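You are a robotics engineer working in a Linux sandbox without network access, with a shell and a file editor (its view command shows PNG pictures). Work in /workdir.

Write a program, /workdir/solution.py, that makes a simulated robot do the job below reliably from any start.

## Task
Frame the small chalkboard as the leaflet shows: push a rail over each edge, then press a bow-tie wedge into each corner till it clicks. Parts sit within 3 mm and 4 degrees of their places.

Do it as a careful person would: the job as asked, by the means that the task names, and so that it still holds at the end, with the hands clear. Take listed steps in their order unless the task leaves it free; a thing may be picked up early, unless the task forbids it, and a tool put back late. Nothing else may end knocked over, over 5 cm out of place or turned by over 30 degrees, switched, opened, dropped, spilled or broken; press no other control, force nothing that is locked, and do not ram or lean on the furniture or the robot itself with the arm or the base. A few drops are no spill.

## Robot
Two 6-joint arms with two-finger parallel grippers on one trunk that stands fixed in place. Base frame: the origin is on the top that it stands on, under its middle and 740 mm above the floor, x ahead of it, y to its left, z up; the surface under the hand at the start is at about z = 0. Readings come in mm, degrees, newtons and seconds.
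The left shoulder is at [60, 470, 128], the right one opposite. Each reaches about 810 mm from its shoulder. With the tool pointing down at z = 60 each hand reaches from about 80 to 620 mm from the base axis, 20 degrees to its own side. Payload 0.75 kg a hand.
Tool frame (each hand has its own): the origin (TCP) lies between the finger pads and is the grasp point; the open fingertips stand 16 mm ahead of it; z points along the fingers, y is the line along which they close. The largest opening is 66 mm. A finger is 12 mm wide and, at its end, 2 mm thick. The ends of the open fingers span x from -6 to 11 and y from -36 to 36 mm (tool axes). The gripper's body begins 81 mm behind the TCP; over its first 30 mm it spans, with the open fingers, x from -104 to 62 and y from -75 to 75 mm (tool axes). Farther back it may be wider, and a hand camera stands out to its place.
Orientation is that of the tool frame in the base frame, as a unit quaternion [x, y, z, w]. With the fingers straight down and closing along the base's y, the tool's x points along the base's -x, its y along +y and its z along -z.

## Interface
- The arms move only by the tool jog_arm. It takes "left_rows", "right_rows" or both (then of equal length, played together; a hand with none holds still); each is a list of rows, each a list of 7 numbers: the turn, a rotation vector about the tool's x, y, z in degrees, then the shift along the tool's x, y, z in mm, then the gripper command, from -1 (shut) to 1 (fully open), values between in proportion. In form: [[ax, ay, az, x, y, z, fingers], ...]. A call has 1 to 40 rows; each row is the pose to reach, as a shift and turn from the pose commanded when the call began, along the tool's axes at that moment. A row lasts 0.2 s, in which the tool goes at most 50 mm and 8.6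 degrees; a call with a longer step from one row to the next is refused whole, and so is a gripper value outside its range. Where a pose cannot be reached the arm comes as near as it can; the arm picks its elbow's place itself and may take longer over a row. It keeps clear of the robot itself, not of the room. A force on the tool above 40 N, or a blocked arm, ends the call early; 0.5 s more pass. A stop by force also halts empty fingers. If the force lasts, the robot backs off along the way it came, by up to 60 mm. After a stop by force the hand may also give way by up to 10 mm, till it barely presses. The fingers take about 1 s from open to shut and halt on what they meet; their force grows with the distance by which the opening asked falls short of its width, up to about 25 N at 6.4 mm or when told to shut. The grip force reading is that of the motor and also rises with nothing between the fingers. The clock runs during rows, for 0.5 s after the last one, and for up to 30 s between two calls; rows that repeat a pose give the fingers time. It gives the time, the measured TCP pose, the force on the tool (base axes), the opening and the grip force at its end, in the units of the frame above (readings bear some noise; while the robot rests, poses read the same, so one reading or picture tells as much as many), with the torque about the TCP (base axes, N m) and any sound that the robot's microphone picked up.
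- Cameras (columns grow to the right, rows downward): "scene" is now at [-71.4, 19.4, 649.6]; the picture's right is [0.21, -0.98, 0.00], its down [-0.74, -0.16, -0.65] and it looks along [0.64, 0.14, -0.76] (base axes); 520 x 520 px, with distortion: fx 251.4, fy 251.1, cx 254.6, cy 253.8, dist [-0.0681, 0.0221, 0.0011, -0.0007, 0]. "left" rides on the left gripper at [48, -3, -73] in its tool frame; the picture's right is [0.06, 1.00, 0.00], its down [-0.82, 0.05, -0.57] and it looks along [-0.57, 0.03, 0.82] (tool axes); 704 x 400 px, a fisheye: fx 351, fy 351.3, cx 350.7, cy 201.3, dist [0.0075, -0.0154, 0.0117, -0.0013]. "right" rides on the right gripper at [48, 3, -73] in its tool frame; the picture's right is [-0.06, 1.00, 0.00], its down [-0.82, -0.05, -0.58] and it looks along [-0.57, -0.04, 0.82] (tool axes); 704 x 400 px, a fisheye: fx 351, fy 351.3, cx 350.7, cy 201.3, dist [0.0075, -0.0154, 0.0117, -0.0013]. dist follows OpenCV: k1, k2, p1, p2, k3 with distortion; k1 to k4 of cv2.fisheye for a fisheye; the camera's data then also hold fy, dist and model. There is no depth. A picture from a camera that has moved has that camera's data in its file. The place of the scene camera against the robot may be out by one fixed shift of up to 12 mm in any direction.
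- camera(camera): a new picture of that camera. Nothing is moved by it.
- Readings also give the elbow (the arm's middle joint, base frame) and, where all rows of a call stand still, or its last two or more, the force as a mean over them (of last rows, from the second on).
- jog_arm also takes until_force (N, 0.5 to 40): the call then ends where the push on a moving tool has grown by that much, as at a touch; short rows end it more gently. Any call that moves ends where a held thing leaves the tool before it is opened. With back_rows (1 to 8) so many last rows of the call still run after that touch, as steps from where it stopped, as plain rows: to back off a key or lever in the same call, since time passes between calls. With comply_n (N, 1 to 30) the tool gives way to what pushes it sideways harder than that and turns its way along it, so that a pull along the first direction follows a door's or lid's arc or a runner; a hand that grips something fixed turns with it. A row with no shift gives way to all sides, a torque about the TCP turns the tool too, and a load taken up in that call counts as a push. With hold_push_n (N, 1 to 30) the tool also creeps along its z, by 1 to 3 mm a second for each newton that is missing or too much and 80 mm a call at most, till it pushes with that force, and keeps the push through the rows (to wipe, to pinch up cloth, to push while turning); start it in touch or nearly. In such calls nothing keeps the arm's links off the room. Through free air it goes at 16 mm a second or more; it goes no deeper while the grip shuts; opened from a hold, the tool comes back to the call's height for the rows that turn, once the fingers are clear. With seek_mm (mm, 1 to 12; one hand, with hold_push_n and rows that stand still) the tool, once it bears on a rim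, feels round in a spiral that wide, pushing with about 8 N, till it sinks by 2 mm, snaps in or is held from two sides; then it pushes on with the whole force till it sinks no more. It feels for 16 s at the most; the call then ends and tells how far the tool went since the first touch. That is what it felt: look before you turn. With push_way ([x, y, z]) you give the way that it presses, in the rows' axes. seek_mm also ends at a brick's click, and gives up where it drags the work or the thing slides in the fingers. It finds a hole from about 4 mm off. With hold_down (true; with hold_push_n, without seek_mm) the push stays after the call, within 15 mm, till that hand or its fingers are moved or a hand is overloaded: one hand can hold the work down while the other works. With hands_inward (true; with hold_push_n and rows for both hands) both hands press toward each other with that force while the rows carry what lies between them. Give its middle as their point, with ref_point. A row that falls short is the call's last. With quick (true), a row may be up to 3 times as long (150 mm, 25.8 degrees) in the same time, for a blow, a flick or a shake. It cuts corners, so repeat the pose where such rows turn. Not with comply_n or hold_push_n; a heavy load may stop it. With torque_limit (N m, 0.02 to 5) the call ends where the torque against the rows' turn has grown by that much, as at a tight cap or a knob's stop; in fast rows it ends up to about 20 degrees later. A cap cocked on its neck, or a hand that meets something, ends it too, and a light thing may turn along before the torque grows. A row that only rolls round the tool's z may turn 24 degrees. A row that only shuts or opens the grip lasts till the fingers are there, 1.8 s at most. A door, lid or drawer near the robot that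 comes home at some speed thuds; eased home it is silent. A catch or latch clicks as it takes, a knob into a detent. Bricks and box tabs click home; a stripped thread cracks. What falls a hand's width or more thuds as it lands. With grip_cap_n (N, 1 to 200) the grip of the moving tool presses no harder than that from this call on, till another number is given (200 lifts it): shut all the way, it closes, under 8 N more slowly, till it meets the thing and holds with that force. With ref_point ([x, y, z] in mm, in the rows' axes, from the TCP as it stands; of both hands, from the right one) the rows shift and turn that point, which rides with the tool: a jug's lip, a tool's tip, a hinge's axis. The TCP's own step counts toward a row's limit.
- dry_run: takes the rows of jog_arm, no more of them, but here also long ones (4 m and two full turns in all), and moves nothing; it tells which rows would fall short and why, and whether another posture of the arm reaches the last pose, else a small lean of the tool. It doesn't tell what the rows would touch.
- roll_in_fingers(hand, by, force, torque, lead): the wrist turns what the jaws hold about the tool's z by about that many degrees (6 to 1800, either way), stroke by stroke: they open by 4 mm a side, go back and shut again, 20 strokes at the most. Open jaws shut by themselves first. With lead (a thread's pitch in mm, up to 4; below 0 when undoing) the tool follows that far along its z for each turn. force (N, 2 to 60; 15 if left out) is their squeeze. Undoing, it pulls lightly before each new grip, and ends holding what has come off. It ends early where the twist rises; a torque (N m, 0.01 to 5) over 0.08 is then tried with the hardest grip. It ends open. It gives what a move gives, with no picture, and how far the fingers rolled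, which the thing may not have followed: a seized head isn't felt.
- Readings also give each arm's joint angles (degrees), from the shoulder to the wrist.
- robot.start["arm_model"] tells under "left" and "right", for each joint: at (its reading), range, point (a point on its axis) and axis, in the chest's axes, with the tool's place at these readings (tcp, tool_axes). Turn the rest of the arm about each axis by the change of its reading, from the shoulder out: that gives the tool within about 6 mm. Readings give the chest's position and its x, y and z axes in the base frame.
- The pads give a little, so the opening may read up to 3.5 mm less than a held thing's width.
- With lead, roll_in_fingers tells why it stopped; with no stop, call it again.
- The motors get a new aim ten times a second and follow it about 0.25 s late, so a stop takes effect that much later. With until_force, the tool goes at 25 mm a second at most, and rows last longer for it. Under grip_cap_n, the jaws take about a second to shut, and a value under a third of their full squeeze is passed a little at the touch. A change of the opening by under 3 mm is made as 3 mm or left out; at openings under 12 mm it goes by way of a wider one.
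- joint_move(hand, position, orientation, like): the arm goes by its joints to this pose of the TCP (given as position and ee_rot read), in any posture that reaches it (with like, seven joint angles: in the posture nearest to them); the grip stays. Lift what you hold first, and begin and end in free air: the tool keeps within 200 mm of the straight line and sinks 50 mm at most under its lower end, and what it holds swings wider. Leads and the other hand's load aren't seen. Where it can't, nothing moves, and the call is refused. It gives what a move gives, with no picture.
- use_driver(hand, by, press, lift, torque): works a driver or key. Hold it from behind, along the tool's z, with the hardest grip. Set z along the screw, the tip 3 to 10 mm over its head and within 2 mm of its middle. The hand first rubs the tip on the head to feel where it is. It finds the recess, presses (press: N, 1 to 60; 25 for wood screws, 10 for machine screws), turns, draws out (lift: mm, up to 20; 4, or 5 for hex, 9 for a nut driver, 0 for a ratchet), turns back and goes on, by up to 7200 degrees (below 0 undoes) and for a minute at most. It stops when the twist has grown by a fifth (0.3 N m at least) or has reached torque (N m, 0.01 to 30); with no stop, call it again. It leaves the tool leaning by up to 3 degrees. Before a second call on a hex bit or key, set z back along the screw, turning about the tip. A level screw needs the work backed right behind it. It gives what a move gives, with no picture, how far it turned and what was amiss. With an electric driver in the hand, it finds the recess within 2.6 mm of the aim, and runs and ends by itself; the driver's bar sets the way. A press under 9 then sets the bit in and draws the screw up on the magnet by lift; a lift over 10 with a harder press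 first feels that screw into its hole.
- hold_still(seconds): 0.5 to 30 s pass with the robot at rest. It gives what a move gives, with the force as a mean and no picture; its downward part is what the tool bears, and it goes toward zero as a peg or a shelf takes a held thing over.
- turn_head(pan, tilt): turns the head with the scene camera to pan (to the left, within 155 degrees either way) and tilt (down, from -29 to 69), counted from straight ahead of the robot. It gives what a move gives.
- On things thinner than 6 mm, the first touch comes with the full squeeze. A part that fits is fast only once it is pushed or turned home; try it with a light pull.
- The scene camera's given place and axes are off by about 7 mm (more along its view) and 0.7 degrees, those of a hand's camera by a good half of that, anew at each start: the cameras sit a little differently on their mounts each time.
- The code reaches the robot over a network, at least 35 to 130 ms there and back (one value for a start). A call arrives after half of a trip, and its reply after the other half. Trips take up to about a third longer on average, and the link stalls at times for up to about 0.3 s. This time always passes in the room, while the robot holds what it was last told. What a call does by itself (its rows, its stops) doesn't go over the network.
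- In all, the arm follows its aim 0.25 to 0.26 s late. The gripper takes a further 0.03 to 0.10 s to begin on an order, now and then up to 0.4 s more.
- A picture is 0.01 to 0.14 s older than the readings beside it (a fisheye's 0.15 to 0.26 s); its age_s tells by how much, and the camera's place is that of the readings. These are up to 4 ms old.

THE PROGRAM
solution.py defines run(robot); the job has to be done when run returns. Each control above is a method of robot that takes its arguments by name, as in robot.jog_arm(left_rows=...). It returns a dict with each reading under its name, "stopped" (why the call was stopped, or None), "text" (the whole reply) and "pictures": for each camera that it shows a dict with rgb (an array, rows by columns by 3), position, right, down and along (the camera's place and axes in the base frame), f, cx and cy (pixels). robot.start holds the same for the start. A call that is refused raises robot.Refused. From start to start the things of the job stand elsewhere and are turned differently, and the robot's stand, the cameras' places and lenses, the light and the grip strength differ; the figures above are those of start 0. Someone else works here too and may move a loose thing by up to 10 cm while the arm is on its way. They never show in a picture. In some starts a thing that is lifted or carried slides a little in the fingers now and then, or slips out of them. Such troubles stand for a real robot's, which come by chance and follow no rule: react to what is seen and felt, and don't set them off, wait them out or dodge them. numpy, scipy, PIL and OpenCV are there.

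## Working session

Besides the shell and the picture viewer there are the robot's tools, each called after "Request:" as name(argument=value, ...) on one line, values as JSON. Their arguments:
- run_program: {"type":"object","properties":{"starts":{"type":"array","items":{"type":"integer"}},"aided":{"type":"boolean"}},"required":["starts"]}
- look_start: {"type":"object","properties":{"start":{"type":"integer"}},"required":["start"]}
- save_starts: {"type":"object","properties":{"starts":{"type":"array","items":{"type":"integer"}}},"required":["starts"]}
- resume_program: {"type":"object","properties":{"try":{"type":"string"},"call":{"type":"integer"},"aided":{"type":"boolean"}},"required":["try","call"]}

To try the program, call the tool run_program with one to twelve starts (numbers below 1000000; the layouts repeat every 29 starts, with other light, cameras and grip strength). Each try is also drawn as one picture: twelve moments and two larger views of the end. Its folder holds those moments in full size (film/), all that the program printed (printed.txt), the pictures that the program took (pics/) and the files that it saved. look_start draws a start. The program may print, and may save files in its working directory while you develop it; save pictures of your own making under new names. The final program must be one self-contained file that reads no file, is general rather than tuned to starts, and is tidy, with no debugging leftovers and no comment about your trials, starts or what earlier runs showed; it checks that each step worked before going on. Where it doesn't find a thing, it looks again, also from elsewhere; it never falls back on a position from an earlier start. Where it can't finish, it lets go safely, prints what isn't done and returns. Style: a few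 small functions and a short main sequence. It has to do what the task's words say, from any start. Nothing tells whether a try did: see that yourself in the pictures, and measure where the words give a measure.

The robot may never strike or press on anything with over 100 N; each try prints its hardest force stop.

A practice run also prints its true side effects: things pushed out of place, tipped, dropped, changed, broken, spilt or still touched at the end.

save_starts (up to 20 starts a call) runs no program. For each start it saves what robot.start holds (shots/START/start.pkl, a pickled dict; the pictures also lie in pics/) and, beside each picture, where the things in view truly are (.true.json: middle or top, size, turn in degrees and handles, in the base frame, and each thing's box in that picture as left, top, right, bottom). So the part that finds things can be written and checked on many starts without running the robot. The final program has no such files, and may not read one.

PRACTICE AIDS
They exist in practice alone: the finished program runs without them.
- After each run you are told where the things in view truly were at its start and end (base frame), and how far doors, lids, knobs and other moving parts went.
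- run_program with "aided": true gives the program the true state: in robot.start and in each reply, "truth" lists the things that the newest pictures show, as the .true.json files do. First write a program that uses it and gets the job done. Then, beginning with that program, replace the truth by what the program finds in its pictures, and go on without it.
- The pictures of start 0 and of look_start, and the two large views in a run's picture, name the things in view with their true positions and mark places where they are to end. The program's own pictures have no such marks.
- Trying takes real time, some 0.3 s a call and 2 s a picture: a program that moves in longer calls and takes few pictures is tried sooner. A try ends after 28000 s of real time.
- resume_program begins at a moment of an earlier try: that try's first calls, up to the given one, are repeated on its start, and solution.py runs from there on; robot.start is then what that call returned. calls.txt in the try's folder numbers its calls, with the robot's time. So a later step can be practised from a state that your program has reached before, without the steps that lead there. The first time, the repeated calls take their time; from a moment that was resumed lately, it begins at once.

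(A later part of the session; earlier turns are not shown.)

```bash
cd /workdir; cat src/d_world.py src/e_arm.py
```

```text
# ---------------------------------------------------------------- what is known

class World:
    """One joint estimate of the robot's errors and of the parts' poses, and what else stands about."""

    def __init__(self, robot):
        self.robot, self.x, self.cov = robot, np.zeros(0), np.zeros((0, 0))
        self.board, self.parts, self.rails, self.wedges = None, [], {}, {}
        self.room, self.stray, self.phantoms, self.clicks, self.rim_depths = None, None, [], 0, {}
        self.left, self.right, self.head = Arm(self, 'left'), Arm(self, 'right'), Head(self)

    def add(self, sigmas):
        self.x = np.append(self.x, np.zeros(len(sigmas)))
        self.cov = block_diag(self.cov, np.diag(np.square(sigmas)))
        return slice(len(self.x) - len(sigmas), len(self.x))

    def frame(self):
        return [self.board, *self.rails.values()]

    def loose(self, shape=None):
        placed = self.frame() + list(self.wedges.values())
        return [part for part in self.parts if part not in placed and shape in (None, part.shape)]

    def others(self, part):
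        return [other for other in self.parts if other is not part]

    def allow_shift(self, sigma):
        for part in self.frame():
            part.put(part.pose, sigma)

    def home(self, edge, out=0.0):
        """The pose of the rail of an edge, or that many mm short of it."""
        return shifted(shifted(self.board.pose, 0, 0, edge), 0, -92 - out)

    def centre_board(self):
        """Once its edges are hidden in the rails, the board is where they are."""
        offs = [relative(shifted(rail.pose, 0, 92, -edge), self.board.pose) for edge, rail in self.rails.items()]
        if (np.ptp(offs, axis=0) < [7, 7, 3]).all():
            self.board.put(shifted(self.board.pose, *np.median(offs, 0)), 0.5)

    def meeting(self, corner):
        """The two rails of a corner, which is named after the edge that it follows."""
        return self.rails[corner], self.rails[(corner + 90) % 360]

    def pockets(self, corner):
        """The wedge's pose in a corner by each of its two rails."""
        return [shifted(rail.pose, 90 * end, 2, 45 * end) for rail, end in zip(self.meeting(corner), (1, -1))]

    def socket(self, corner):
        one, other = self.pockets(corner)
        return shifted(one, *relative(other, one) / 2)


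class Part:
    """A thing that lies flat at height z, with its pose (x, y, yaw) kept in the world's estimate."""

    def __init__(self, world, shape, pose):
        self.world, self.shape, self.slot = world, shape, world.add(np.zeros(3))
        self.z, self.missed, self.tried = 0.0, False, []
        self.put(pose, 6)

    @property
    def pose(self):
        return self.world.x[self.slot].copy()

    def put(self, pose, sigma):
        """The part may have moved: it is now about at pose."""
        world = self.world
        world.x[self.slot] = pose
        world.cov[self.slot, self.slot] += np.diag([1, 1, 9 if self.shape is WEDGE else 0.5]) * sigma**2
        if self not in world.parts:
            world.parts.append(self)

    def points(self, pose=None):
        pose = self.pose if pose is None else pose
        return self.shape.points @ rz(pose[2]).T + on_mat(pose, self.z)

    def distance(self, points):
        return self.shape.distance((points - on_mat(self.pose, self.z)) @ rz(self.pose[2]))


def misfit(part, goal):
    """About how far the ends of a rail, or the board's corners, are from where they belong."""
    return norm(relative(part.pose, goal) * [1, 1, 1.6])


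class Room:
    """The free space round all that is neither mat nor part, from one picture of the head camera."""
    CELL, LEVEL = 5.0, 10.0

    def __init__(self, picture, parts):
        self.grid = grid_around((340, 130), 700, self.CELL)
        levels = np.arange(0, 300, self.LEVEL)
        standing = np.ones(self.grid.shape[:2], bool)
        for part in parts:
            standing &= ~covered(self.grid, part.shape, part.pose, 12)
        height = np.zeros(standing.shape)
        for z in levels:
            standing &= picture.from_above('mat', self.grid, z) < 0.2
            height += self.LEVEL * standing
        # Low things may be open at their edge, so they count as high as what is right behind it.
        low = (height > 25) & (height <= 200)
        height = np.where(low, maximum_filter(height * low, 13), height * (height > 200))
        # The tall things are leaflets, which lean back from their foot.
        behind_foot = np.zeros(height.shape)
        for k in range(1, height.shape[1]):
            behind_foot[:, k] = (behind_foot[:, k - 1] + self.CELL) * (height[:, k] > 0)
        beyond_mat = (height[:, abs(self.grid[0, :, 0] - 420) < 220] > 200).mean(1) > 0.9
        height = np.where(height > 200, np.minimum(height, 2 * behind_foot), height)
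        # What stands on the next table keeps back from its edge.
        height[beyond_mat] = np.minimum(height, 0.8 * self.CELL * distance_transform_edt(height))[beyond_mat]
        self.free = self.CELL * np.array([distance_transform_edt(height <= z) - distance_transform_edt(height > z)
                                          for z in levels - self.LEVEL * (levels > 0)], np.float32)

    def clearance(self, points):
        """Level distance from each point to the nearest obstacle of its height."""
        cells = (points - on_mat(self.grid[0, 0])) / [self.CELL, self.CELL, self.LEVEL]
        return map_coordinates(self.free, np.moveaxis(cells, -1, 0)[[2, 1, 0]], order=1, mode='nearest')


class Eye:
    """A camera whose errors are part of the world's estimate."""
    load = None

    def in_hand(self):
        return [self.load.seen()] if self.load else []

    def measure(self, picture, reach, part=None, offset=(0, 0)):
        """Fits the frame, and a part if one is given, to a picture; tells whether they are really there.

        The offset tells about how far from their places they seem to lie."""
        world, n = self.world, len(self.world.x)
        parts = list(dict.fromkeys([part or world.board] + world.frame()))
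        everything = list(dict.fromkeys(parts + world.parts))
        in_hand = self.in_hand()

        def placed(x):
            p, R = self.camera(x)
            p, R = p + x[n:n + 3], turn(x[n + 3:]) @ R
            return [(part.shape, R.T @ rz(x[part.slot][2]), R.T @ (on_mat(x[part.slot], part.z) - p))
                    for part in everything] + in_hand

        jitter = np.diag(np.square([0.3] * 3 + [0.1] * 3))
        x, cov, share, least = fit(picture, placed, np.append(world.x, np.zeros(6)), block_diag(world.cov, jitter),
                                   reach, len(parts), -np.pad(offset, (n, 4)))
        good = least > 0.33 if part else share > 0.5
        if good:
            world.x, world.cov = x[:n].copy(), cov[:n, :n]
            picture.p, picture.R = self.camera()
        return good

    def measure_socket(self, picture, corner):
        """Measures the frame, and then each half of one socket by its rim alone."""
        rails = self.world.meeting(corner)

        def placed(x):
            p, R = self.camera()
            return [(pocket, R.T @ rz(rail.pose[2]), R.T @ (on_mat(rail.pose[:2] + shift) - p))
                    for pocket, rail, shift in zip(POCKETS, rails, x.reshape(2, 2))] + self.in_hand()

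        for sigma, reach in (1.2, 10), (5, 36):
            self.world.allow_shift(sigma)
            self.measure(picture, reach)
            x, _, share, _ = fit(picture, placed, np.zeros(4), np.eye(4), 6, 2)
            if share > 0.65:
                for rail, shift in zip(rails, x.reshape(2, 2)):
                    rail.put(rail.pose + [*shift, 0], 0.3)
                return True
        return False


class Head(Eye):
    def __init__(self, world):
        self.world, self.slot = world, world.add([9.0] * 3 + [0.7] * 3)
        self.pan = world.robot.start['head pan, tilt'][0]

    def picture(self, pan=0, tilt=55):
        self.world.robot.turn_head(pan=self.pan + pan, tilt=tilt)
        picture = Picture(self.world.robot.camera(camera='scene')['pictures']['scene'])
        self.stated = picture.p, picture.R
        picture.p, picture.R = self.camera()
        return picture

    def camera(self, x=None):
        errors = (self.world.x if x is None else x)[self.slot]
        return self.stated[0] + errors[:3], self.stated[1] @ turn(errors[3:])


# ---------------------------------------------------------------- arms

def short_steps(poses):
    """The poses after the first, with more put in where a step is too long for one row."""
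    for (p0, R0), (p1, R1) in zip(poses, poses[1:]):
        spin = rotvec(R1 @ R0.T)
        n = int(max(norm(p1 - p0) / 48, norm(spin) / 8.3)) + 1
        yield from ((p0 + (p1 - p0) * k, turn(spin * k) @ R0) for k in np.arange(1, n + 1) / n)


class Arm(Eye):
    """An arm with its camera. Poses are true ones: the readings plus the calibrated errors."""

    def __init__(self, world, name):
        self.world, self.robot, self.name = world, world.robot, name
        self.side = 1 if name == 'left' else -1
        self.base = on_mat(SHOULDER * [1, self.side, 1])
        # Errors of the six joints, of the shoulder's place, and of the camera's place and axes.
        self.slot = world.add([2.5] * 6 + [3.0] * 2 + [3.0, 3.0, 7.0] + [0.5] * 3)
        self.grip, self.holding, self.calibrated = 1.0, False, False
        self.read(self.robot.start)
        self.command = self.reading
        picture = Picture(self.robot.start['pictures'][name])
        p, R = self.reading
        self.mount = np.array([47.6, -2.9 * self.side, -73.1]), R.T @ picture.R

    def read(self, reply):
        self.reply = reply
        self.reading = (np.array(reply[self.name + '_position'], float),
                        Rotation.from_quat(reply[self.name + '_ee_rot']).as_matrix())
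        self.q = inverse(self.side, *self.reading)
        self.width = reply[self.name + '_gripper_width']
        self.force = np.array(reply[self.name + '_ft_force'], float)
        self.world.clicks += 'snap' in reply.get('text', '')

    def pose_at(self, q, x=None):
        errors = (self.world.x if x is None else x)[self.slot]
        p, R = forward(self.side, q + errors[:6])
        return p + on_mat(errors[6:]), R

    def pose(self, x=None):
        return self.pose_at(self.q, x)

    def joints(self, p, R):
        """The joint readings at which the tool is truly at this pose."""
        errors = self.world.x[self.slot]
        return inverse(self.side, p - on_mat(errors[6:]), R) - errors[:6]

    def camera_in_hand(self, x=None):
        errors = (self.world.x if x is None else x)[self.slot]
        t, M = self.mount
        return t + M @ errors[8:11], M @ turn(errors[11:])

    def camera(self, x=None):
        (p, R), (t, M) = self.pose(x), self.camera_in_hand(x)
        return p + R @ t, R @ M

    def picture(self, data=None):
        """A picture from the hand with the fingers masked."""
        picture = Picture(data or self.robot.camera(camera=self.name)['pictures'][self.name])
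        picture.p, picture.R = self.camera()
        t, M = self.camera_in_hand()
        for sign in (-1, 1):
            h = self.width / 2
            root = [(x, sign * (h + y), z) for x, y, z in
                    [(18, 27, -30), (22, 60, -42), (10, 150, -50), (-40, 150, -50), (-30, 7, -50), (-20, 9, -70)]]
            picture.hide((np.array(finger_tip(sign, self.width) + root) - t) @ M, 4)
        return picture

    def find_fingers(self, pictures):
        """Calibrates the camera's place on the hand by the open fingertips."""
        world = self.world
        picture = Picture({**pictures[0], 'rgb': np.max([data['rgb'] for data in pictures], 0)})

        def placed(x):
            t, M = self.camera_in_hand(x)
            return [(FINGERS, M.T, M.T @ (x[-3:] - t))]

        x, cov, share, _ = fit(picture, placed, np.append(world.x, np.zeros(3)),
                               block_diag(world.cov, 0.1 * np.eye(3)), 36)
        if share > 0.4:
            world.x, world.cov = x[:-3], cov[:-3, :-3]
        return share > 0.4

    @staticmethod
    def friction(q):
        """How far each joint rests from its command after rising and after falling angles."""
        lever = (ry(q[1]) @ UPPER_ARM)[0] / FOREARM
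        return np.array([[-0.1, -0.7 + 0.7 * lever, -0.48, -0.15, -0.22, -0.18],
                         [0.1, 0.9 + 1.3 * lever, 0.44, 0.15, 0.3, 0.22]])

    def rows(self, poses):
        """Rows for a series of poses. Past half a turn, the rotation vector keeps its direction."""
        (p0, R0), spin, rows = self.command, np.zeros(3), []
        for p, R in poses:
            short = rotvec(R0.T @ R)
            spin = min(short, short * (1 - 360 / (norm(short) + 1e-9)), key=lambda vector: norm(vector - spin))
            rows.append([*spin.tolist(), *(R0.T @ (p - p0)).tolist(), self.grip])
        return rows

    @property
    def aim(self):
        return inverse(self.side, *self.command)

    def send(self, aims, **options):
        """Commands joint angles as they are; tells whether the arm went through all of them."""
        poses = list(short_steps([self.command] + [forward(self.side, aim) for aim in aims]))
        for k in range(0, len(poses), 40):
            self.read(self.robot.jog_arm(**{self.name + '_rows': self.rows(poses[k:k + 40])}, **options))
            if self.reply['stopped'] or 'out of reach' in self.reply['text']:
                self.command = self.reading
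                if 'left the tool' in self.reply['text']:
                    self.holding = False
                    raise Trouble('a part slipped out of the fingers')
                return False
            self.command = poses[k:k + 40][-1]
        return True

    def path(self, goals, step):
        """Joint readings along straight lines through the goals (p, R)."""
        p0, q0, path = self.pose()[0], self.q, []
        for p, R in goals:
            q1 = self.joints(p, R)
            n = int(max(norm(p - p0) / step, abs(q1 - q0).max() * 5 / step)) + 1
            path += [self.joints(p0 + (p - p0) * k, self.pose_at(q0 + (q1 - q0) * k)[1])
                     for k in np.arange(1, n + 1) / n]
            p0, q0 = p, q1
        return path

    def at_ease(self, q):
        """The command under which the joints stay at q with nothing pulling on them."""
        return q - self.friction(q).mean(0)

    def move(self, *goals, step=25.0, until_force=None):
        """Goes through the goals with each joint's friction allowed for.

        A move in free air ends at ease, and its miss corrects what is taken to be the robot's command."""
        start = last = self.q
        lag, aims = self.q - self.aim, []
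        for q in self.path(goals, step):
            needed = np.where(q > last, *self.friction(q))
            moves = abs(q - last) > 0.05 + 0.1 * abs(needed - lag)
            lag, last = np.where(moves, needed, lag), np.where(moves, q, last)
            aims.append(last - lag)
        if until_force:
            self.send(aims + aims[-1:], until_force=until_force)
        elif self.send(aims + 3 * aims[-1:] + [self.at_ease(last)]):
            self.command = forward(self.side, self.aim + 0.4 * np.clip(self.q - last, -1, 1) * (last != start))

    def reach(self, p, R, within):
        """Goes to a pose in free air, and corrects what it misses by unless it has come down on something."""
        for _ in range(4):
            self.move((p, R), step=10)
            miss = self.pose()[0] - p
            if norm(miss * [1, 1, 0.4]) < within:
                return
            if self.reply['stopped'] or miss[2] > 5 and self.force[2] > 12:
                break
        raise Trouble(f'the {self.name} hand does not get where it is to go')

    def place(self, point, turns=0):
        """Where a point of the hand is, or would be after some turns of the joints."""
        p, R = self.pose_at(self.q + turns)
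        return p + R @ point

    def line_up(self, point, target, within):
        """Turns the wrist till bowing the shoulder would take a point of the hand through a target.

        The joints stick in short moves, so each correction takes a run-up and ends at ease."""
        joints = np.eye(6)[[1, 3, 4]]
        for _ in range(10):
            rates = np.array([self.place(point, 0.1 * joint) - self.place(point) for joint in joints]) / 0.1
            turns = np.linalg.solve(rates.T, target - self.place(point))
            off = (abs(turns) * norm(rates) > within) * [0, 1, 1]
            if not off.any():
                return
            aim = self.aim + 0.7 * (turns * off) @ joints
            self.send([aim + k * off @ joints for k in (-1.3, -1.3, -1.3, -0.5, 0.25, 0.25, 0.25, 0.25, 0, 0)])

    def nudge(self, point, shift):
        """Moves a point of the hand by (x, y, yaw) with the wrist alone, which is finer than the whole arm."""
        def pose(turns=0):
            return np.append(self.place(point, turns)[:2], bearing(self.pose_at(self.q + turns)[1][:, 1]))

        wrist, goal = np.eye(6)[3:], pose() + shift
        rates = np.array([wrap(pose(0.1 * joint) - pose()) for joint in wrist]) / 0.1
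        for _ in range(3):
            lead = (self.aim - self.q)[3:]
            turns = np.clip(lead + 0.7 * np.linalg.solve(rates.T, wrap(goal - pose())), -1.5, 1.5) - lead
            self.send(3 * [self.aim + turns @ wrist])

    def poise(self):
        """Sets the shoulder's command so that the hand is just about to sink."""
        self.send([self.aim + np.eye(6)[1] * (self.q - self.aim - self.friction(self.q)[0])])

    def bow(self, step, count):
        """Lowers the hand by the shoulder alone, on a line that friction cannot bend. Yields after each step."""
        self.poise()
        for _ in range(count):
            yield
            if not self.send(3 * [self.aim + step * np.eye(6)[1]]):
                break
        yield

    def stir(self):
        """Circles the wrist a little, so that what bears on a slope slides down it."""
        self.send([self.aim + min(k, 2, 16 - k) / 4 * np.array([0, 0, 0, 0.9 * np.cos(a), np.sin(a), 0])
                   for k, a in enumerate(np.arange(17) * np.pi / 4)])

    def ease(self):
        self.send(2 * [self.at_ease(self.q)])

    def open_to(self, width):
        self.grip = float(width / 33 - 1)
        self.send(4 * [self.aim])
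        self.holding = self.width > width + 5

    def effort(self, p, R):
        """How awkward a pose is: inf out of reach, high near obstacles and near the arm's limits."""
        q = self.joints(p, R)
        if not (q[1] < 67 and 35 < q[2] < 173 and 12 < q[4] < 122 and abs(q[3]) < 85 and abs(q[5]) < 170):
            return np.inf
        points = np.vstack([HAND_POINTS, self.load.points()]) if self.load else HAND_POINTS
        points = p + points @ R.T
        beside_base = norm((points - self.base)[:, :2]) - 80
        crowding = np.maximum(0, 18 - np.minimum(self.world.room.clearance(points), beside_base))
        too_low = np.maximum(0, 38 - np.delete(points[:, 2], np.flatnonzero(HAND_POINTS[:, 2] > -50)))
        return (crowding**2).sum() / 18 + too_low.sum() + 0.3 * max(0, 55 - q[2])

    def can_reach(self, p, R):
        """Asks the robot whether the arm would stay clear of itself at a pose, with a little to spare."""
        spare = 8 * rz(bearing(self.base - p))[:, 0]
        rows = self.rows([forward(self.side, q) for q in self.path([(p + spare, R)], 400)])
        return f'row {len(rows)}' not in self.robot.dry_run(**{self.name + '_rows': rows})['text']

    def route(self, p, R):
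        """Goals that lead to a pose, by way of open space where the hand or its load needs room to turn."""
        p0, R0 = self.pose()
        unavoidable = min(max(self.effort(p0, R0), self.effort(p, R)), 20)

        def goals(stops):
            return list(zip([*stops, p], (R0, R0, R, R)))

        def rated(stops):
            efforts = np.minimum([self.effort(*self.pose_at(q)) for q in self.path(goals(stops), 45)], 999)
            return efforts.sum() + 0.3 * len(efforts), efforts.max() < unavoidable + 3, stops

        open_space, rng = np.array([230.0, 200.0 * self.side, max(p0[2], p[2])]), np.random.default_rng(0)
        best = min((rated(np.array([p0, p0 + k * (open_space - p0), p + j * (open_space - p)]))
                    for k in (0, 0.3, 0.7) for j in (0, 0.3, 0.7)), key=lambda option: option[0])
        for _ in range(300):
            if best[1]:
                break
            stops = best[2] + rng.normal(size=3) * [45, 45, 25] * (rng.random((3, 1)) < 0.6)
            stops[:, 2] = stops[:, 2].clip(min(p0[2], p[2]))
            best = min(best, rated(stops), key=lambda option: option[0])
        return goals(best[2])

    def travel(self, p, R):
        self.move(*self.route(p, R))
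        if norm(self.pose()[0] - p) > 20:
            raise Trouble(f'the {self.name} arm did not get where it was to go')

    def park(self):
        p, R = self.pose()
        goal = np.array([250.0, 480.0, 290.0] if self.side > 0 else [240.0, -380.0, 260.0])
        if self.q[2] < 30:
            # On a straight path, an elbow that is nearly stretched may bend the wrong way.
            posture = np.insert(inverse(self.side, goal, DOWN), 2, 0).tolist()
            self.read(self.robot.joint_move(hand=self.name, position=goal.tolist(), orientation=[0, 1, 0, 0],
                                            like=posture))
            self.command = self.reading if self.reply['stopped'] else (goal, DOWN)
        elif norm(p - goal) > 30:
            drawn_back = p - 0.1 * on_mat(p - self.base)
            self.move((on_mat(p, max(p[2], 55)), R), (on_mat(drawn_back, max(p[2], 170)), R), (goal, DOWN))
```

```bash
cd /workdir; cat src/a_geometry.py src/b_shapes.py src/c_pictures.py src/f_finding.py; cat dev/lib.py | head -60; cat dev/hooks.py
```

```text
"""Frames the chalkboard: four rails over its edges, then a wedge into each corner.

The head camera finds the parts. Each hand camera calibrates its arm on the board and
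measures every part again before and after it is touched. The left hand assembles; the
right hand only brings over what the left cannot reach. Units: mm, degrees, newtons.
"""
import contextlib
import copy
import itertools

import cv2
import numpy as np
from scipy.linalg import block_diag
from scipy.ndimage import distance_transform_edt, gaussian_filter1d, map_coordinates, maximum_filter
from scipy.spatial import ConvexHull
from scipy.spatial.transform import Rotation


class Trouble(Exception):
    """A step did not work."""


# ---------------------------------------------------------------- geometry

def turn(vector):
    return cv2.Rodrigues(np.radians(np.asarray(vector, float)))[0]


def rotvec(R):
    return Rotation.from_matrix(R).as_rotvec(degrees=True)


def rx(a):
    return turn([a, 0, 0])


def ry(a):
    return turn([0, a, 0])


def rz(a):
    return turn([0, 0, a])


def wrap(a, period=360):
    return (a + period / 2) % period - period / 2


def bearing(v):
    return np.degrees(np.arctan2(v[1], v[0]))


def norm(v):
    return np.linalg.norm(v, axis=-1)


def on_mat(pose, z=0.0):
    """The point at height z over a pose (x, y, yaw)."""
    return np.array([pose[0], pose[1], z])


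def shifted(pose, x, y, yaw=0.0):
    """The pose that lies at (x, y, yaw) as seen from the given one."""
    return pose + rz(pose[2]) @ [x, y, yaw]


def relative(pose, to):
    x, y, yaw = rz(-to[2]) @ (pose - to)
    return np.array([x, y, wrap(yaw)])


UP = np.array([0.0, 0.0, 1.0])
DOWN = np.diag([-1.0, 1.0, -1.0])
SHOULDER = np.array([60.0, 470.0, 128.0])
UPPER_ARM = np.array([59.55, 0.0, 300.04])
FOREARM, HAND = 300.0, 199.75
FLANGE = ry(-90) @ DOWN


def forward(side, q):
    """Tool position and axes at the joint angles q; side is 1 (left) or -1."""
    base = rz(-side * q[0])
    fore = base @ ry(q[1] + q[2] - 90)
    R = fore @ rx(-side * q[3]) @ ry(q[4]) @ rx(-side * q[5]) @ FLANGE
    wrist = SHOULDER * [1, side, 1] + base @ ry(q[1]) @ UPPER_ARM + FOREARM * fore[:, 0]
    return wrist + HAND * R[:, 2], R


def inverse(side, p, R):
    """Joint angles for a tool pose; beyond its reach the arm is stretched out."""
    d = p - HAND * R[:, 2] - SHOULDER * [1, side, 1]
    upper = norm(UPPER_ARM)
    span = min(norm(d), upper + FOREARM - 1e-6)
    crank = np.arctan2(UPPER_ARM[0], UPPER_ARM[2])
    lift = np.arccos((upper**2 + span**2 - FOREARM**2) / (2 * upper * span))
    bend = np.arccos((upper**2 + FOREARM**2 - span**2) / (2 * upper * FOREARM))
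    q2, q3 = np.degrees([np.arctan2(norm(d[:2]), d[2]) - lift - crank, np.pi - bend + crank])
    M = (rz(bearing(d)) @ ry(q2 + q3 - 90)).T @ R @ FLANGE.T
    return np.array([-side * bearing(d), q2, q3, -side * bearing([-M[2, 0], M[1, 0]]),
                     np.degrees(np.arccos(M[0, 0])), -side * bearing([M[0, 2], M[0, 1]])])


# ---------------------------------------------------------------- shapes

class Shape:
    """Points along the edges of a thing made of convex pieces (which may join at x = 0)."""

    def __init__(self, material, pieces, spacing, footprint=None, rims=()):
        self.material, self.footprint, self.pieces = material, footprint, np.array(pieces)
        self.middle = UP * self.pieces[..., 2].max() / 2
        self.hull = np.unique(ConvexHull(np.vstack(pieces)).equations.round(4), axis=0)
        edges = []
        for corners in map(np.array, pieces):
            hull = ConvexHull(corners)
            faces = hull.equations[:, :3]
            for i, k in itertools.product(range(len(faces)), range(3)):
                j = hull.neighbors[i, k]
                a, b = corners[np.delete(hull.simplices[i], k)]
                if j > i and faces[i] @ faces[j] < 0.9999 and (a[0] or b[0]):
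                    edges.append((a, b, faces[i], faces[j], False))
        for rim in map(np.array, rims):
            for a, b in zip(rim, rim[1:]):
                inward = rim.mean(0) - (a + b) / 2
                edges.append((a, b, UP, inward / norm(inward) - UP, True))
        rows = []
        for a, b, *rest in edges:
            n = max(1, int(norm(b - a) / (1 if rest[-1] else spacing)))
            rows += [(a + (b - a) * (k + 0.5) / n, (b - a) / norm(b - a), *rest) for k in range(n)]
        self.points, self.along, self.face, self.next_face, self.is_rim = map(np.array, zip(*rows))

    def only(self, kept):
        """The same shape with just some of its points."""
        shape = copy.copy(self)
        for name in 'points', 'along', 'face', 'next_face', 'is_rim':
            setattr(shape, name, getattr(self, name)[kept])
        return shape

    def outline(self, eye):
        """Which of the points lie on a contour as seen from eye."""
        sight = eye - self.points
        return self.is_rim | ((sight * self.face).sum(1) * (sight * self.next_face).sum(1) < 0)

    def distance(self, points):
        """About how far points in the shape's frame are outside it."""
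        return (points @ self.hull[:, :3].T + self.hull[:, 3]).max(-1)

    def hides(self, points, eye):
        """Which of the points are behind the shape or right beside it, as seen from eye."""
        rate = (eye - points) @ self.hull[:, :3].T + 1e-9
        crossing = (1.5 - points @ self.hull[:, :3].T - self.hull[:, 3]) / rate
        return np.where(rate < 0, crossing, 0).max(1).clip(0) < np.where(rate > 0, crossing, 1).min(1)


def pocket_rim(end):
    """Rim of the half socket in the mitre at one end (1 or -1) of a rail."""
    corners = [(5.25, 0), (9.2, 14.2), (-9.2, 14.2), (-5.25, 0)]
    return [[end * x, y, 22] for x, y, _ in (shifted(np.array([90, 2, 135]), *c) for c in corners)]


def wedge_half(end):
    """Corners of one half of a wedge, which is chamfered above and below."""
    return [[end * x, sign * (4.97 + x * 0.29 - inset), z] for z, inset in ((0, 1.4), (1.4, 0), (12.7, 0), (14, 1.3))
            for x in (0, 14.05 - inset) for sign in (-1, 1)]


def finger_tip(sign, width):
    """Corners of the last 30 mm of a finger, in the tool frame."""
    return [[x, sign * (width / 2 + y), z]
            for xs, ys, z in [((9.1, -0.8), (-0.56, 1.06), 16), ((14.4, -14.1), (3.56, 16.5), -14)]
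            for x in xs for y in ys]


RAIL_PROFILE = [(-18, 0), (18, 0), (18, 19.8), (15.8, 22), (-15.8, 22), (-18, 19.8)]
BOARD = Shape('slate', [list(itertools.product((-80, 80), (-80, 80), (6, 10)))], 5,
              [(-80, -80), (80, -80), (80, 80), (-80, 80)])
RAIL = Shape('brown', [[(end * (92 - y), y, z) for end in (-1, 1) for y, z in RAIL_PROFILE]], 4,
             [(-110, -18), (110, -18), (74, 18), (-74, 18)], [pocket_rim(1), pocket_rim(-1)])
POCKETS = [RAIL.only(RAIL.is_rim & (end * RAIL.points[:, 0] > 0)) for end in (1, -1)]
WEDGE = Shape('walnut', [wedge_half(1), wedge_half(-1)], 1.5,
              [(-14, -9), (0, -5), (14, -9), (14, 9), (0, 5), (-14, 9)])
FINGERS = Shape('dark', [finger_tip(sign, 66) for sign in (-1, 1)], 2)
TIP = np.array([4.0, 0.0, 17.9])
HAND_POINTS = np.array([(x, sign * y, z) for sign in (-1, 1) for x, y, z in [
    (4, 27, 10), (-14, 37, -14), (14, 37, -14), (-28, 43, -60), (28, 43, -60), (-25, 75, -81), (25, 75, -81),
    (62, 10, -73), (-65, 35, -100), (-104, 35, -105), (-104, 35, -145), (45, 45, -200), (-45, 45, -200)]])


# ---------------------------------------------------------------- pictures

def above(value, limit, softness):
    return 0.5 + 0.5 * np.tanh((value - limit) / (2 * softness))


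def sample(image, uv):
    uv = uv.astype(np.float32)
    return cv2.remap(image, uv[..., 0], uv[..., 1], cv2.INTER_LINEAR, borderValue=np.nan)


class Picture:
    """A picture with its lens and a map (0 to 1) for each material."""

    def __init__(self, data):
        self.data = data
        self.R = np.array([data['right'], data['down'], data['along']], float).T
        self.R = Rotation.from_matrix(self.R).as_matrix()
        self.p = np.array(data['position'], float)
        self.rgb = cv2.GaussianBlur(data['rgb'].astype(np.float32), (0, 0), 0.7) + 4
        r, g, b = np.log(self.rgb).transpose(2, 0, 1)
        green = (r - g < -0.08) & (b < g) & (g > 3.8)
        if green.sum() < 500:
            green[:] = True
        red, blue, light = (v - np.median(v[green]) for v in (r - g, b - g, g))
        brown = above(red, 0.25, 0.035)
        self.maps = {
            'light': light,
            'mat': above(-red, -0.09, 0.02),
            'dark': above(-light, 0.3, 0.06),
            'brown': brown,
            'wood': brown * above(-blue, 0.17, 0.03),
            'walnut': above(red - blue, 0.17, 0.03) * above(blue, -0.22, 0.03) * above(-light, 0.25, 0.07),
            'slate': above(red, 0.08, 0.02) * above(blue, 0.03, 0.03) * above(-light, 0.25, 0.06)}

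    def pixels(self, X):
        """Pixels of points given in the camera's frame."""
        d, k = self.data, self.data['dist']
        x, y, z = np.moveaxis(X, -1, 0)
        if d['model'] == 'fisheye':
            r = np.hypot(x, y) + 1e-9
            t = np.arctan2(r, z)
            gain = t * np.polyval([*k[::-1], 1], t * t) / r
            u, v = x * gain, y * gain
        else:
            x, y = x / np.maximum(z, 1), y / np.maximum(z, 1)
            r2 = x * x + y * y
            gain = np.polyval([k[4], k[1], k[0], 1], r2)
            u = x * gain + 2 * k[2] * x * y + k[3] * (r2 + 2 * x * x)
            v = y * gain + 2 * k[3] * x * y + k[2] * (r2 + 2 * y * y)
        return np.stack([u * d['f'] + d['cx'], v * d['fy'] + d['cy']], -1)

    def hide(self, points, margin):
        """Marks the hull of points (camera's frame) as not seen."""
        hull = cv2.convexHull(np.int32(np.round(self.pixels(points))))
        for image in self.maps.values():
            cv2.fillConvexPoly(image, hull, np.nan)
            cv2.polylines(image, [hull], True, np.nan, 2 * margin)

    def from_above(self, material, grid, z):
        """A material's map over a grid of places at height z; NaN where it is not seen."""
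        points = np.dstack([grid, np.full(grid.shape[:2], z)])
        return sample(self.maps[material], self.pixels((points - self.p) @ self.R))

    def edges(self, shape, R, t, others, reach):
        """Finds the contour of a shape at (R, t), among others, within reach pixels.

        Gives the points found, their pixels and normals, and the points that could have been seen."""
        X = shape.points @ R.T + t
        i = shape.outline(-R.T @ t) & (~shape.is_rim | (reach <= 6))
        for other, M, origin in others:
            # An edge does not show in front of a thing of its own colour either.
            depth = np.where(shape.is_rim | (other is not shape), 1, 3)[:, None]
            i &= ~other.hides((X * depth - origin) @ M, -origin @ M)
        i = np.flatnonzero(i)
        if not len(i):
            return i, np.zeros((0, 2)), np.zeros((0, 2)), i
        X = X[i]
        uv = self.pixels(X)
        normal = (self.pixels(X + 0.1 * shape.along[i] @ R.T) - uv)[:, ::-1] * [1, -1]
        outward = self.pixels(X + 0.1 * (shape.face + shape.next_face)[i] @ R.T) - uv
        normal *= (np.sign((normal * outward).sum(1)) / (norm(normal) + 1e-9))[:, None]
        s = np.arange(-reach - 3, reach + 3.1, 0.5)
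        lines = uv[:, None] + normal[:, None] * s[:, None]
        profile = np.where(shape.is_rim[i, None], 2 * sample(self.maps['light'], lines),
                           sample(self.maps[shape.material], lines))
        drop = -7.5 * gaussian_filter1d(profile, 2.5, order=1, mode='nearest', truncate=2.4)
        in_view = i[np.isfinite(drop[:, len(s) // 2])]
        colours = np.nan_to_num(sample(self.rgb, lines))
        slope = norm(gaussian_filter1d(colours, 1.2, axis=1, order=1, mode='nearest'))
        # A wedge's faces take on the colour of what is near, so right at its contour any contrast counts.
        drop = np.nan_to_num(np.maximum(drop, slope / 13) if shape is WEDGE and reach <= 6 else drop)
        rows, columns = np.arange(len(uv)), np.arange(len(s))
        k = np.argmax(drop * np.exp(-0.5 * (s / reach)**2) * (abs(s) <= reach), 1)
        peak = np.argmax(slope * (abs(columns - k[:, None]) <= 3), 1).clip(1, len(s) - 2)
        a, b, c = (slope[rows, peak + step] for step in (-1, 0, 1))
        found = (drop[rows, k] > 0.3) & (b >= a) & (b >= c)
        offset = s[peak] + 0.25 * (a - c) / np.minimum(a - 2 * b + c, -1e-6)
        return i[found], (uv + normal * offset[:, None])[found], normal[found], in_view


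def fit(picture, placed, x0, cov, reach, count=1, hint=0.0):
    """Refines the estimate (x0, cov), from x0 + hint on, till the first count things placed(x) match the picture.

    A thing is (shape, R, t). Gives the new estimate, the share of their contours that fits, and for
    the first thing that share among its lengthwise edges or among its other ones, whichever is less."""
    x, x0, prior = np.append(x0 + hint, 0.0), np.append(x0, 0.0), np.linalg.inv(block_diag(cov, 0.25))
    for reach in [r for r in (36, 24, 16, 10, 6, 4, 3, 2) if r <= reach]:
        things = placed(x[:-1])
        edges = [picture.edges(*things[k], things[:k] + things[k + 1:], reach) for k in range(count)]

        def misses(x):
            return [((picture.pixels(shape.points[i] @ R.T + t) - uv) * normal).sum(1) + x[-1]
                    for (shape, R, t), (i, uv, normal, _) in zip(placed(x[:-1]), edges)]

        miss = np.concatenate(misses(x))
        J = np.array([np.concatenate(misses(x + step)) - miss for step in 0.01 * np.eye(len(x))]).T / 0.01
        scale, start = max(0.5, reach / 6), x
        for _ in range(8):
            weighted = J.T / (1 + ((miss + J @ (x - start)) / scale)**2) / max(1.25, scale)**2
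            information = prior + weighted @ J
            x = start + np.linalg.solve(information, prior @ (x0 - start) - weighted @ miss)
    fitting, in_view = [e[0][abs(miss) < 1.2] for miss, e in zip(misses(x), edges)], [e[3] for e in edges]
    lengthwise = abs(things[0][0].along[:, 0]) > 0.9
    share = sum(map(len, fitting)) / max(sum(map(len, in_view)), 20)
    least = min(kind[fitting[0]].sum() / max(kind[in_view[0]].sum(), 8) for kind in (lengthwise, ~lengthwise))
    return x[:-1], np.linalg.inv(information)[:-1, :-1], share, least


def grid_around(centre, radius, cell):
    steps = np.arange(-(radius // cell), radius // cell + 1) * cell
    return np.stack(np.meshgrid(centre[0] + steps, centre[1] + steps), -1)


def stencil(shape, yaw, cell, grow=0.0):
    """Top view of a shape, grown by some mm, as a small map."""
    half = int((norm(np.array(shape.footprint)).max() + 14) / cell)
    image = np.zeros((8 * half + 4, 8 * half + 4), np.float32)
    corners = np.int32((np.array(shape.footprint) @ rz(yaw)[:2, :2].T * 4 / cell + 4 * half + 1.5) * 16)
    cv2.fillPoly(image, [corners], 1, shift=4)
    if grow:
        cv2.polylines(image, [corners], True, 1, int(8 * grow / cell), shift=4)
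< truncated lines 330-464 >
...RAIL, 0.55), (WEDGE, 0.15):
            missing = 4 - sum(part.shape is shape for part in world.parts)
            matches = search(picture, shape, np.array([330, 170]), 520, world.parts + world.phantoms, cell=3)
            for _, pose in itertools.islice(itertools.takewhile(lambda m: m[0] > least, matches), missing):
                same = [part for part in earlier if part.shape is shape and norm((part.pose - pose)[:2]) < 8]
                if same:
                    world.parts.append(same[0])
                else:
                    Part(world, shape, pose)
        if picture is overview:
            world.room = Room(picture, world.parts)
        if len(world.parts) == 9:
            break
    else:
        world.phantoms = []
        raise Trouble('not all parts were found')
    for edge, rail in itertools.product(EDGES, world.loose(RAIL)):
        if misfit(rail, world.home(edge, STANDOFF / 2)) < STANDOFF:
            world.rails.setdefault(edge, rail)


def stud_seen(picture, R, t):
    """Whether the top of a wedge with these axes and this middle bears the brass stud."""
    spot = t + 7 * R[:, 2] + np.dstack([grid_around((0, 0), 3, 0.5), np.zeros((13, 13))]) @ picture.R.T
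    return np.nan_to_num(sample(picture.maps['wood'], picture.pixels((spot - picture.p) @ picture.R))).mean() > 0.05


def look(arm, part):
    """Measures a part from close by; tells whether it lies as it was thought to."""
    def upright():
        return arm.measure(picture, 10, part) and (
            part.shape is RAIL or stud_seen(picture, np.eye(3), on_mat(part.pose, part.z) + WEDGE.middle))

    world, picture, before = arm.world, arm.picture(), part.pose
    if not upright():
        spin = 12 if part.shape is RAIL else 90
        score, pose = next(search(picture, part.shape, before, 24, world.others(part),
                                  (before[2] - spin, before[2] + spin + 1), 1.5))
        for along in relative(before, pose)[0], 0, -10, 10:
            part.put(shifted(pose, along, 0), 3)
            if score > 0 and upright():
                break
        else:
            part.put(before, 3)
            world.rails = {edge: rail for edge, rail in world.rails.items() if rail is not part}
            if part.missed:
                world.stray = part
            part.missed = True
            raise Trouble('a part is not where it was')
    part.missed = False
    if part is world.stray:
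        world.stray = None
    return norm((part.pose - before)[:2]) < 8 and abs(wrap(part.pose[2] - before[2])) < 12


import glob,json,pickle,os,sys
import os
for f in sorted(glob.glob('/workdir/src/[a-y]_*.py')): exec(compile(open(f).read(),f,'exec'))
np.set_printoptions(precision=2,suppress=True,linewidth=200)
SH=dict(B=BOARD,R=RAIL,W=WEDGE)
def load(f):
    j=json.load(open(f[:-4]+'.json')); j['rgb']=cv2.imread(f)[...,::-1].copy(); return j
class FakeRobot:
    def __init__(s,start): s.start=start
def overlay(picture,things,sc=1,gamma=.7,base=None):
    im=np.uint8(255*(picture.data['rgb'][...,::-1]/255.)**gamma) if base is None else cv2.cvtColor(np.uint8(255*np.nan_to_num(picture.maps[base]).clip(0,1)),cv2.COLOR_GRAY2BGR)
    im=cv2.resize(im,None,fx=sc,fy=sc,interpolation=cv2.INTER_CUBIC)
    for k,(shape,R,t) in enumerate(things):
        i=shape.outline(-R.T@t)
        for other,M,o in things[:k]+things[k+1:]: i&=~other.hides((shape.points@R.T+t-o)@M,-o@M)
        for u in picture.pixels(shape.points[i]@R.T+t):
            if np.isfinite(u).all() and abs(u).max()<2000: cv2.circle(im,np.int32(((u+.5)*sc-.5)*16),12,(0,0,255),-1,cv2.LINE_AA,4)
    m=cv2.resize(np.uint8(np.isnan(picture.maps['mat'])),None,fx=sc,fy=sc,interpolation=cv2.INTER_NEAREST); im[m>0,0]=np.minimum(im[m>0,0].astype(int)+70,255)
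    return im
def seen(arm,parts,jit=np.zeros(6)):
    p,R=arm.camera(); p,R=p+jit[:3],turn(jit[3:])@R
    return [(a.shape,R.T@rz(a.pose[2]),R.T@(on_mat(a.pose,a.z)-p)) for a in parts]+([arm.load.seen()] if arm.load else [])
_fit=fit
def fit(*a):
    global LAST
    LAST=_fit(*a); return LAST
def rundir(run): return sorted(glob.glob('/workdir/runs/%03d_start%s'%(int(str(run).split('/')[0]),(str(run)+'/*').split('/')[1])))[0]
def getlog(run):
    L=pickle.load(open(rundir(run)+'/log.pkl','rb'))
    for l in L:
        if 'data' in l: l['data']['rgb']=cv2.imdecode(l['data']['png'],1)[...,::-1].copy()
    return L
def start(n): return pickle.load(open(f'/workdir/shots/{n}/start.pkl','rb'))
def mkpart(W,nm,slot,z):
    p=Part.__new__(Part); p.world,p.shape,p.slot,p.z=W,SH[nm],slot,z; return p
def restore(l,after=False):
    """world, arm and picture as they were at a log entry"""
    W=World(FakeRobot(start(0))); A=getattr(W,l['arm']); A.read(l['reply'])
    P=Picture(l['data']); A.mount=A.mount[0],A.reading[1].T@P.R
    W.x=l['x'].copy(); W.cov=np.float64(l['cov']); parts=l['parts']; ld=l['load']; W.jit=np.zeros(6)
    if after and 'x1' in l: W.x=l['x1'][:-6].copy(); parts=l['parts1']; W.jit=l['x1'][-6:]
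    if after and 'load1' in l: ld=l['load1']
    W.parts=[mkpart(W,*p) for p in parts]
    W.board=[p for p in W.parts if p.shape is BOARD][0]
    if ld:
        A.load=Load.__new__(Load); A.load.arm,A.load.part,A.load.R,A.load.t=A,mkpart(W,ld[0],None,0),ld[1],ld[2]
    return W,A,A.picture(l['data'])
def unsnap(path):
    import io,zlib
    class U(pickle.Unpickler):
        def persistent_load(s,k): return globals()[k[1]]
    W,n=U(io.BytesIO(zlib.decompress(open(path,'rb').read()))).load(); W.room.free=np.float32(W.room.free); [p.__dict__.setdefault('tried',[]) for p in W.parts]; return W

import pickle, time, sys
np.set_printoptions(precision=2,suppress=True,linewidth=200)
LOG=[];MOV=[];TAG=[''];DEPTH=[0];OUT=open('trace.txt','w');WORLD=[None];NCALL=[0]
def note(*a):
    print(f'{NCALL[0]:3d}','  '*DEPTH[0],*a,file=OUT,flush=True)
_fit=fit
def fit(*a):
    global LAST
    LAST=_fit(*a); return LAST
_picture=Arm.picture
def picture(self,data=None):
    P=_picture(self,data); d=dict(P.data); d['png']=cv2.imencode('.jpg',d.pop('rgb')[...,::-1],[1,97])[1]
    W=self.world; nm={BOARD:'B',RAIL:'R',WEDGE:'W'}
    LOG.append(dict(arm=self.name,data=d,reply={k:v for k,v in self.reply.items() if k not in('pictures','truth','arm_model')},x=W.x.copy(),cov=np.float32(W.cov),cam=(P.p,P.R),tag=TAG[0],call=NCALL[0],
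        parts=[(nm[p.shape],p.slot,p.z) for p in W.parts],load=self.load and (nm[self.load.part.shape],self.load.R,self.load.t),after=[])); return P
Arm.picture=picture
def fmt(v):
    if isinstance(v,Part): return {BOARD:'B',RAIL:'R',WEDGE:'W'}[v.shape]+str(v.pose)
    if isinstance(v,Arm): return v.name
    if callable(v): return ''
    if isinstance(v,(World,Picture,Head,Load)): return ''
    if isinstance(v,tuple) and len(v)==2 and np.shape(v[1])==(3,3):
        M=v[1]@DOWN; return f'{v[0]}y{bearing(M[:,0]):.0f}l{np.degrees(np.arcsin(M[2,0])):.0f}s{np.degrees(np.arcsin(M[2,1])):.0f}'
    if np.shape(v) == (3,3) if isinstance(v,np.ndarray) else False:
        M=v@DOWN; return f'y{bearing(M[:,0]):.0f}l{np.degrees(np.arcsin(M[2,0])):.0f}s{np.degrees(np.arcsin(M[2,1])):.0f}'
    if isinstance(v,(list,tuple)): return '('+' '.join(map(fmt,v[:4]))+')' if len(v)<9 else f'<{len(v)}>'
    if isinstance(v,float): return f'{v:.2f}'
    return str(v)
def traced(name):
    f=globals().get(name)
    if f is None: return
    def g(*a,**k):
        note(name,*map(fmt,a)); DEPTH[0]+=1; old=TAG[0]; TAG[0]=name; t=time.process_time()
        try: r=f(*a,**k)
        except Exception as e:
            note('!!',name,repr(e)); raise
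        finally: DEPTH[0]-=1; TAG[0]=old
        if name=='locate': note(' ->',r and (r[0].round(2).tolist(),r[1]),'%.1fs'%(time.process_time()-t))
        if name in('easiest','look','detours','sink'): note(' ->',fmt(r),'%.1fs'%(time.process_time()-t))
        if name=='survey': note(' ->',*map(fmt,a[0].parts),'%.1fs'%(time.process_time()-t))
        return r
    g.__name__=name; globals()[name]=g
for n in 'calibrate survey look detours easiest grasp carry release set_down fetch steer fit_rail lay_rail fit_wedge insert sink press let_go recover locate lay_flat close_corner draw_out'.split(): traced(n)
_fb=follow_board
def follow_board(world,picture):
    s,p=next(search(picture,BOARD,world.board.pose,130,cell=3)); d=p-world.board.pose; note('board %.2f'%s,d[:2],'%.1f'%wrap(d[2],90)); _fb(world,picture)
_measure=Eye.measure
def measure(self,picture,reach,part=None,**k):
    r=_measure(self,picture,reach,part,**k); W=self.world; parts=[part or W.board]+W.frame()
    if TAG[0] not in('insert','close_corner') or not r: note('measure',r,np.array(LAST[2:]),fmt(parts[0]),'jit %.2f %.2f'%(norm(LAST[0][-6:-3]),norm(LAST[0][-3:])),*([W.x[self.slot][:8]] if TAG[0]=='calibrate' else []),
       *([relative(W.rails[e].pose,W.home(e)) for e in W.rails] if TAG[0] in('steer','close_corners','insert') or part in W.rails.values() else []))
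    if LOG and isinstance(self,Arm):
        LOG[-1]['x1']=LAST[0].copy(); LOG[-1]['parts1']=[({BOARD:'B',RAIL:'R',WEDGE:'W'}[p.shape],p.slot,p.z) for p in dict.fromkeys(parts+W.parts)]
    return r
_ms=Eye.measure_socket
def ms(self,picture,corner):
    r=_ms(self,picture,corner); W=self.world; note('   gaps',*[relative(*W.pockets(c)) for c in EDGES],'share %.2f'%LAST[2]); LOG[-1]['x1']=np.append(W.x,np.zeros(6)); return r
Eye.measure_socket=ms
_move=Arm.move
def move(self,*goals,**k):
    q0=self.q; c0=inverse(self.side,*self.command); _move(self,*goals,**k); r=not self.reply['stopped']; p,R=self.pose()
    MOV.append(dict(arm=self.name,q0=q0,c0=c0,goals=[self.joints(*g) for g in goals],q=self.q,cmd=inverse(self.side,*self.command),tag=TAG[0],load=bool(self.load),call=NCALL[0],ok=r,F=self.force))
    if TAG[0] in('grasp','steer','set_down','insert','sink','press','fit_wedge') or not r: note('. move',r,'z %.1f'%goals[-1][0][2],'miss',p-goals[-1][0],rotvec(R@goals[-1][1].T),'F',self.force)
    return r
Arm.move=move
SND=[]; _send=Arm.send
def send(self,aims,**k):
    q0,a0=self.q,self.aim
    try: return _send(self,aims,**k)
    finally: SND.append(dict(arm=self.name,call=NCALL[0],q0=q0,a0=a0,aims=np.float32(aims[-6:]),q=self.q,F=self.force,by=sys._getframe(1).f_code.co_name,tag=TAG[0],load=bool(self.load),stopped=bool(self.reply['stopped']),J=self.reply[self.name+'_joint angles']))
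Arm.send=send
_lu=Arm.line_up; _bow=Arm.bow; AIMED=[None]
def lateral(self):
    point,target=AIMED[0]; pl=lambda q:(lambda p,R:p+R@point)(*self.pose_at(q)); a=pl(self.q); d=pl(self.q+.1*np.eye(6)[1])-a
    return '[%.1f %.1f %.1f]'%(*(a+d*(target[2]-a[2])/d[2]-target)[:2],a[2])
def lu(self,point,target,within):
    AIMED[0]=point,target; n=NCALL[0]; _lu(self,point,target,within)
    if NCALL[0]>n or within<.4: note('. lined up',NCALL[0]-n,lateral(self))
def bow(self,*a):
    out=BOWED; out.clear()
    try:
        for _ in _bow(self,*a): out.append('%s F%.0f'%(lateral(self),self.force[2])); yield
    finally: note('. bow',*out[-12:],'n',len(out))
_stir=Arm.stir; BOWED=[]
def stir_(self): _stir(self); BOWED.append('s%s F%.0f'%(lateral(self),self.force[2]))
_ot=Arm.open_to
def ot(self,w):
    _ot(self,w)
    if TAG[0]=='close_corner' and w<12: note('. open',w,self.width,self.reply['left_finger_force'],self.place(TIP))
_nudge=Arm.nudge
def nudge(self,point,shift):
    a=self.place(point); R=self.pose()[1]; _nudge(self,point,shift); note('. nudge',shift,'got',self.place(point)-a,'%.2f'%rotvec(self.pose()[1]@R.T)[2],'lead',(self.aim-self.q)[3:],'F',self.force)
Arm.nudge=nudge; Arm.line_up=lu; Arm.bow=bow; Arm.stir=stir_; Arm.open_to=ot
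Eye.measure=measure
_lm=Load.measure
def lm(self,picture):
    try: return _lm(self,picture)
    finally:
        note('load',np.array(LAST[2:]),LAST[0],'w',self.arm.width); LOG[-1]['load1']=(LOG[-1]['load'][0],self.R,self.t)
Load.measure=lm
def extra(r): return [l for l in r['text'].split('\n') if l and not l.startswith(('left_','right_','chest','head','time_s','left joints','right joints','stops so'))]
class Spy:
    def __init__(s,r): s._r=r; s.start=r.start; s.Refused=r.Refused
    def __getattr__(s,n):
        def g(*a,**k):
            NCALL[0]+=1; r=getattr(s._r,n)(*a,**k)
            if n in('jog_arm','hold_still','joint_move'):
                e=[l[:60] for l in extra(r) if not l.startswith(('stopped','mean','the force'))]
                if e or r['stopped']: note('  #',(r['stopped'] or '')[:330],e)
            return r
        return g
def truth(robot,names=('rail','board','wedge')):
    r=robot.camera(camera='scene')
    note('truth',[(t['name'][-4:],*map(int,t['centre']),int(t['yaw']),t['tilt']) for t in r.get('truth',[]) if t['name'].endswith(names)])
def snapshot(world,name):
    W=world; keep=W.robot; objs=[W,W.left,W.right]
    for o in objs: o.robot=None
    for A in objs[1:]: A.reply={k:v for k,v in A.reply.items() if k not in('pictures','truth','arm_model')}
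    def enc(o):
        if isinstance(o,Shape): return ('shape',{BOARD:'BOARD',RAIL:'RAIL',WEDGE:'WEDGE'}[o])
        if isinstance(o,type) and o.__name__ in('World','Arm','Head','Part','Room','Load'): return ('shape',o.__name__)
    class P(pickle.Pickler):
        def persistent_id(s,o): return enc(o)
    import io,zlib
    free=W.room.free; W.room.free=np.int8(np.clip(free,-100,100).round()); grid=W.room.grid; W.room.grid=grid[:1,:1]
    b=io.BytesIO(); P(b,2).dump((W,NCALL[0])); open(name+'.snap','wb').write(zlib.compress(b.getvalue())); W.room.free=free; W.room.grid=grid
    for o in objs: o.robot=keep
    note('SNAP',name)
def unsnap(robot):
    import io,zlib,base64
    class U(pickle.Unpickler):
        def persistent_load(s,k): return globals()[k[1]]
    W,NCALL[0]=U(io.BytesIO(zlib.decompress(base64.b64decode(SNAP)))).load(); W.room.free=np.float32(W.room.free)
    for o in (W,W.left,W.right): o.robot=robot
    if not W.right.calibrated: robot.start['pictures']=robot._r.camera(camera='right')['pictures']
    for k,v in dict(stray=None,clicks=0,phantoms=[]).items(): W.__dict__.setdefault(k,v)
    W.rim_depths={}
    for A in (W.left,W.right): A.__dict__.setdefault('holding',False); A.base=on_mat(SHOULDER*[1,A.side,1])
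    for p in W.parts: p.__dict__.setdefault('missed',False); p.__dict__.setdefault('tried',[])
    if W.step[0]=='g': W.step=('fit_wedge' if len(W.rails)==4 else 'fit_rail',W.step[1])
    return W
_attempt=attempt
def attempt(world,step,*a):
    if step is not find_board: world.step=(step.__name__,*a); snapshot(world,str(NCALL[0]))
    return _attempt(world,step,*a)
def go_on(robot):
    world=unsnap(robot); steps=[(f,e) for f in('fit_rail','fit_wedge') for e in EDGES]
    for f,e in steps[steps.index(world.step):]: attempt(world,globals()[f],e)
    world.left.park(); print('The chalkboard is framed.')
_run=globals().get('run')
def run(robot):
    try: (globals().get('main') or _run)(Spy(robot))
    finally: pickle.dump(LOG,open('log.pkl','wb')); pickle.dump(MOV,open('mov.pkl','wb')); pickle.dump(SND,open('snd.pkl','wb')); print('cpu',time.process_time(),'calls',NCALL[0],'pics',len(LOG))
```

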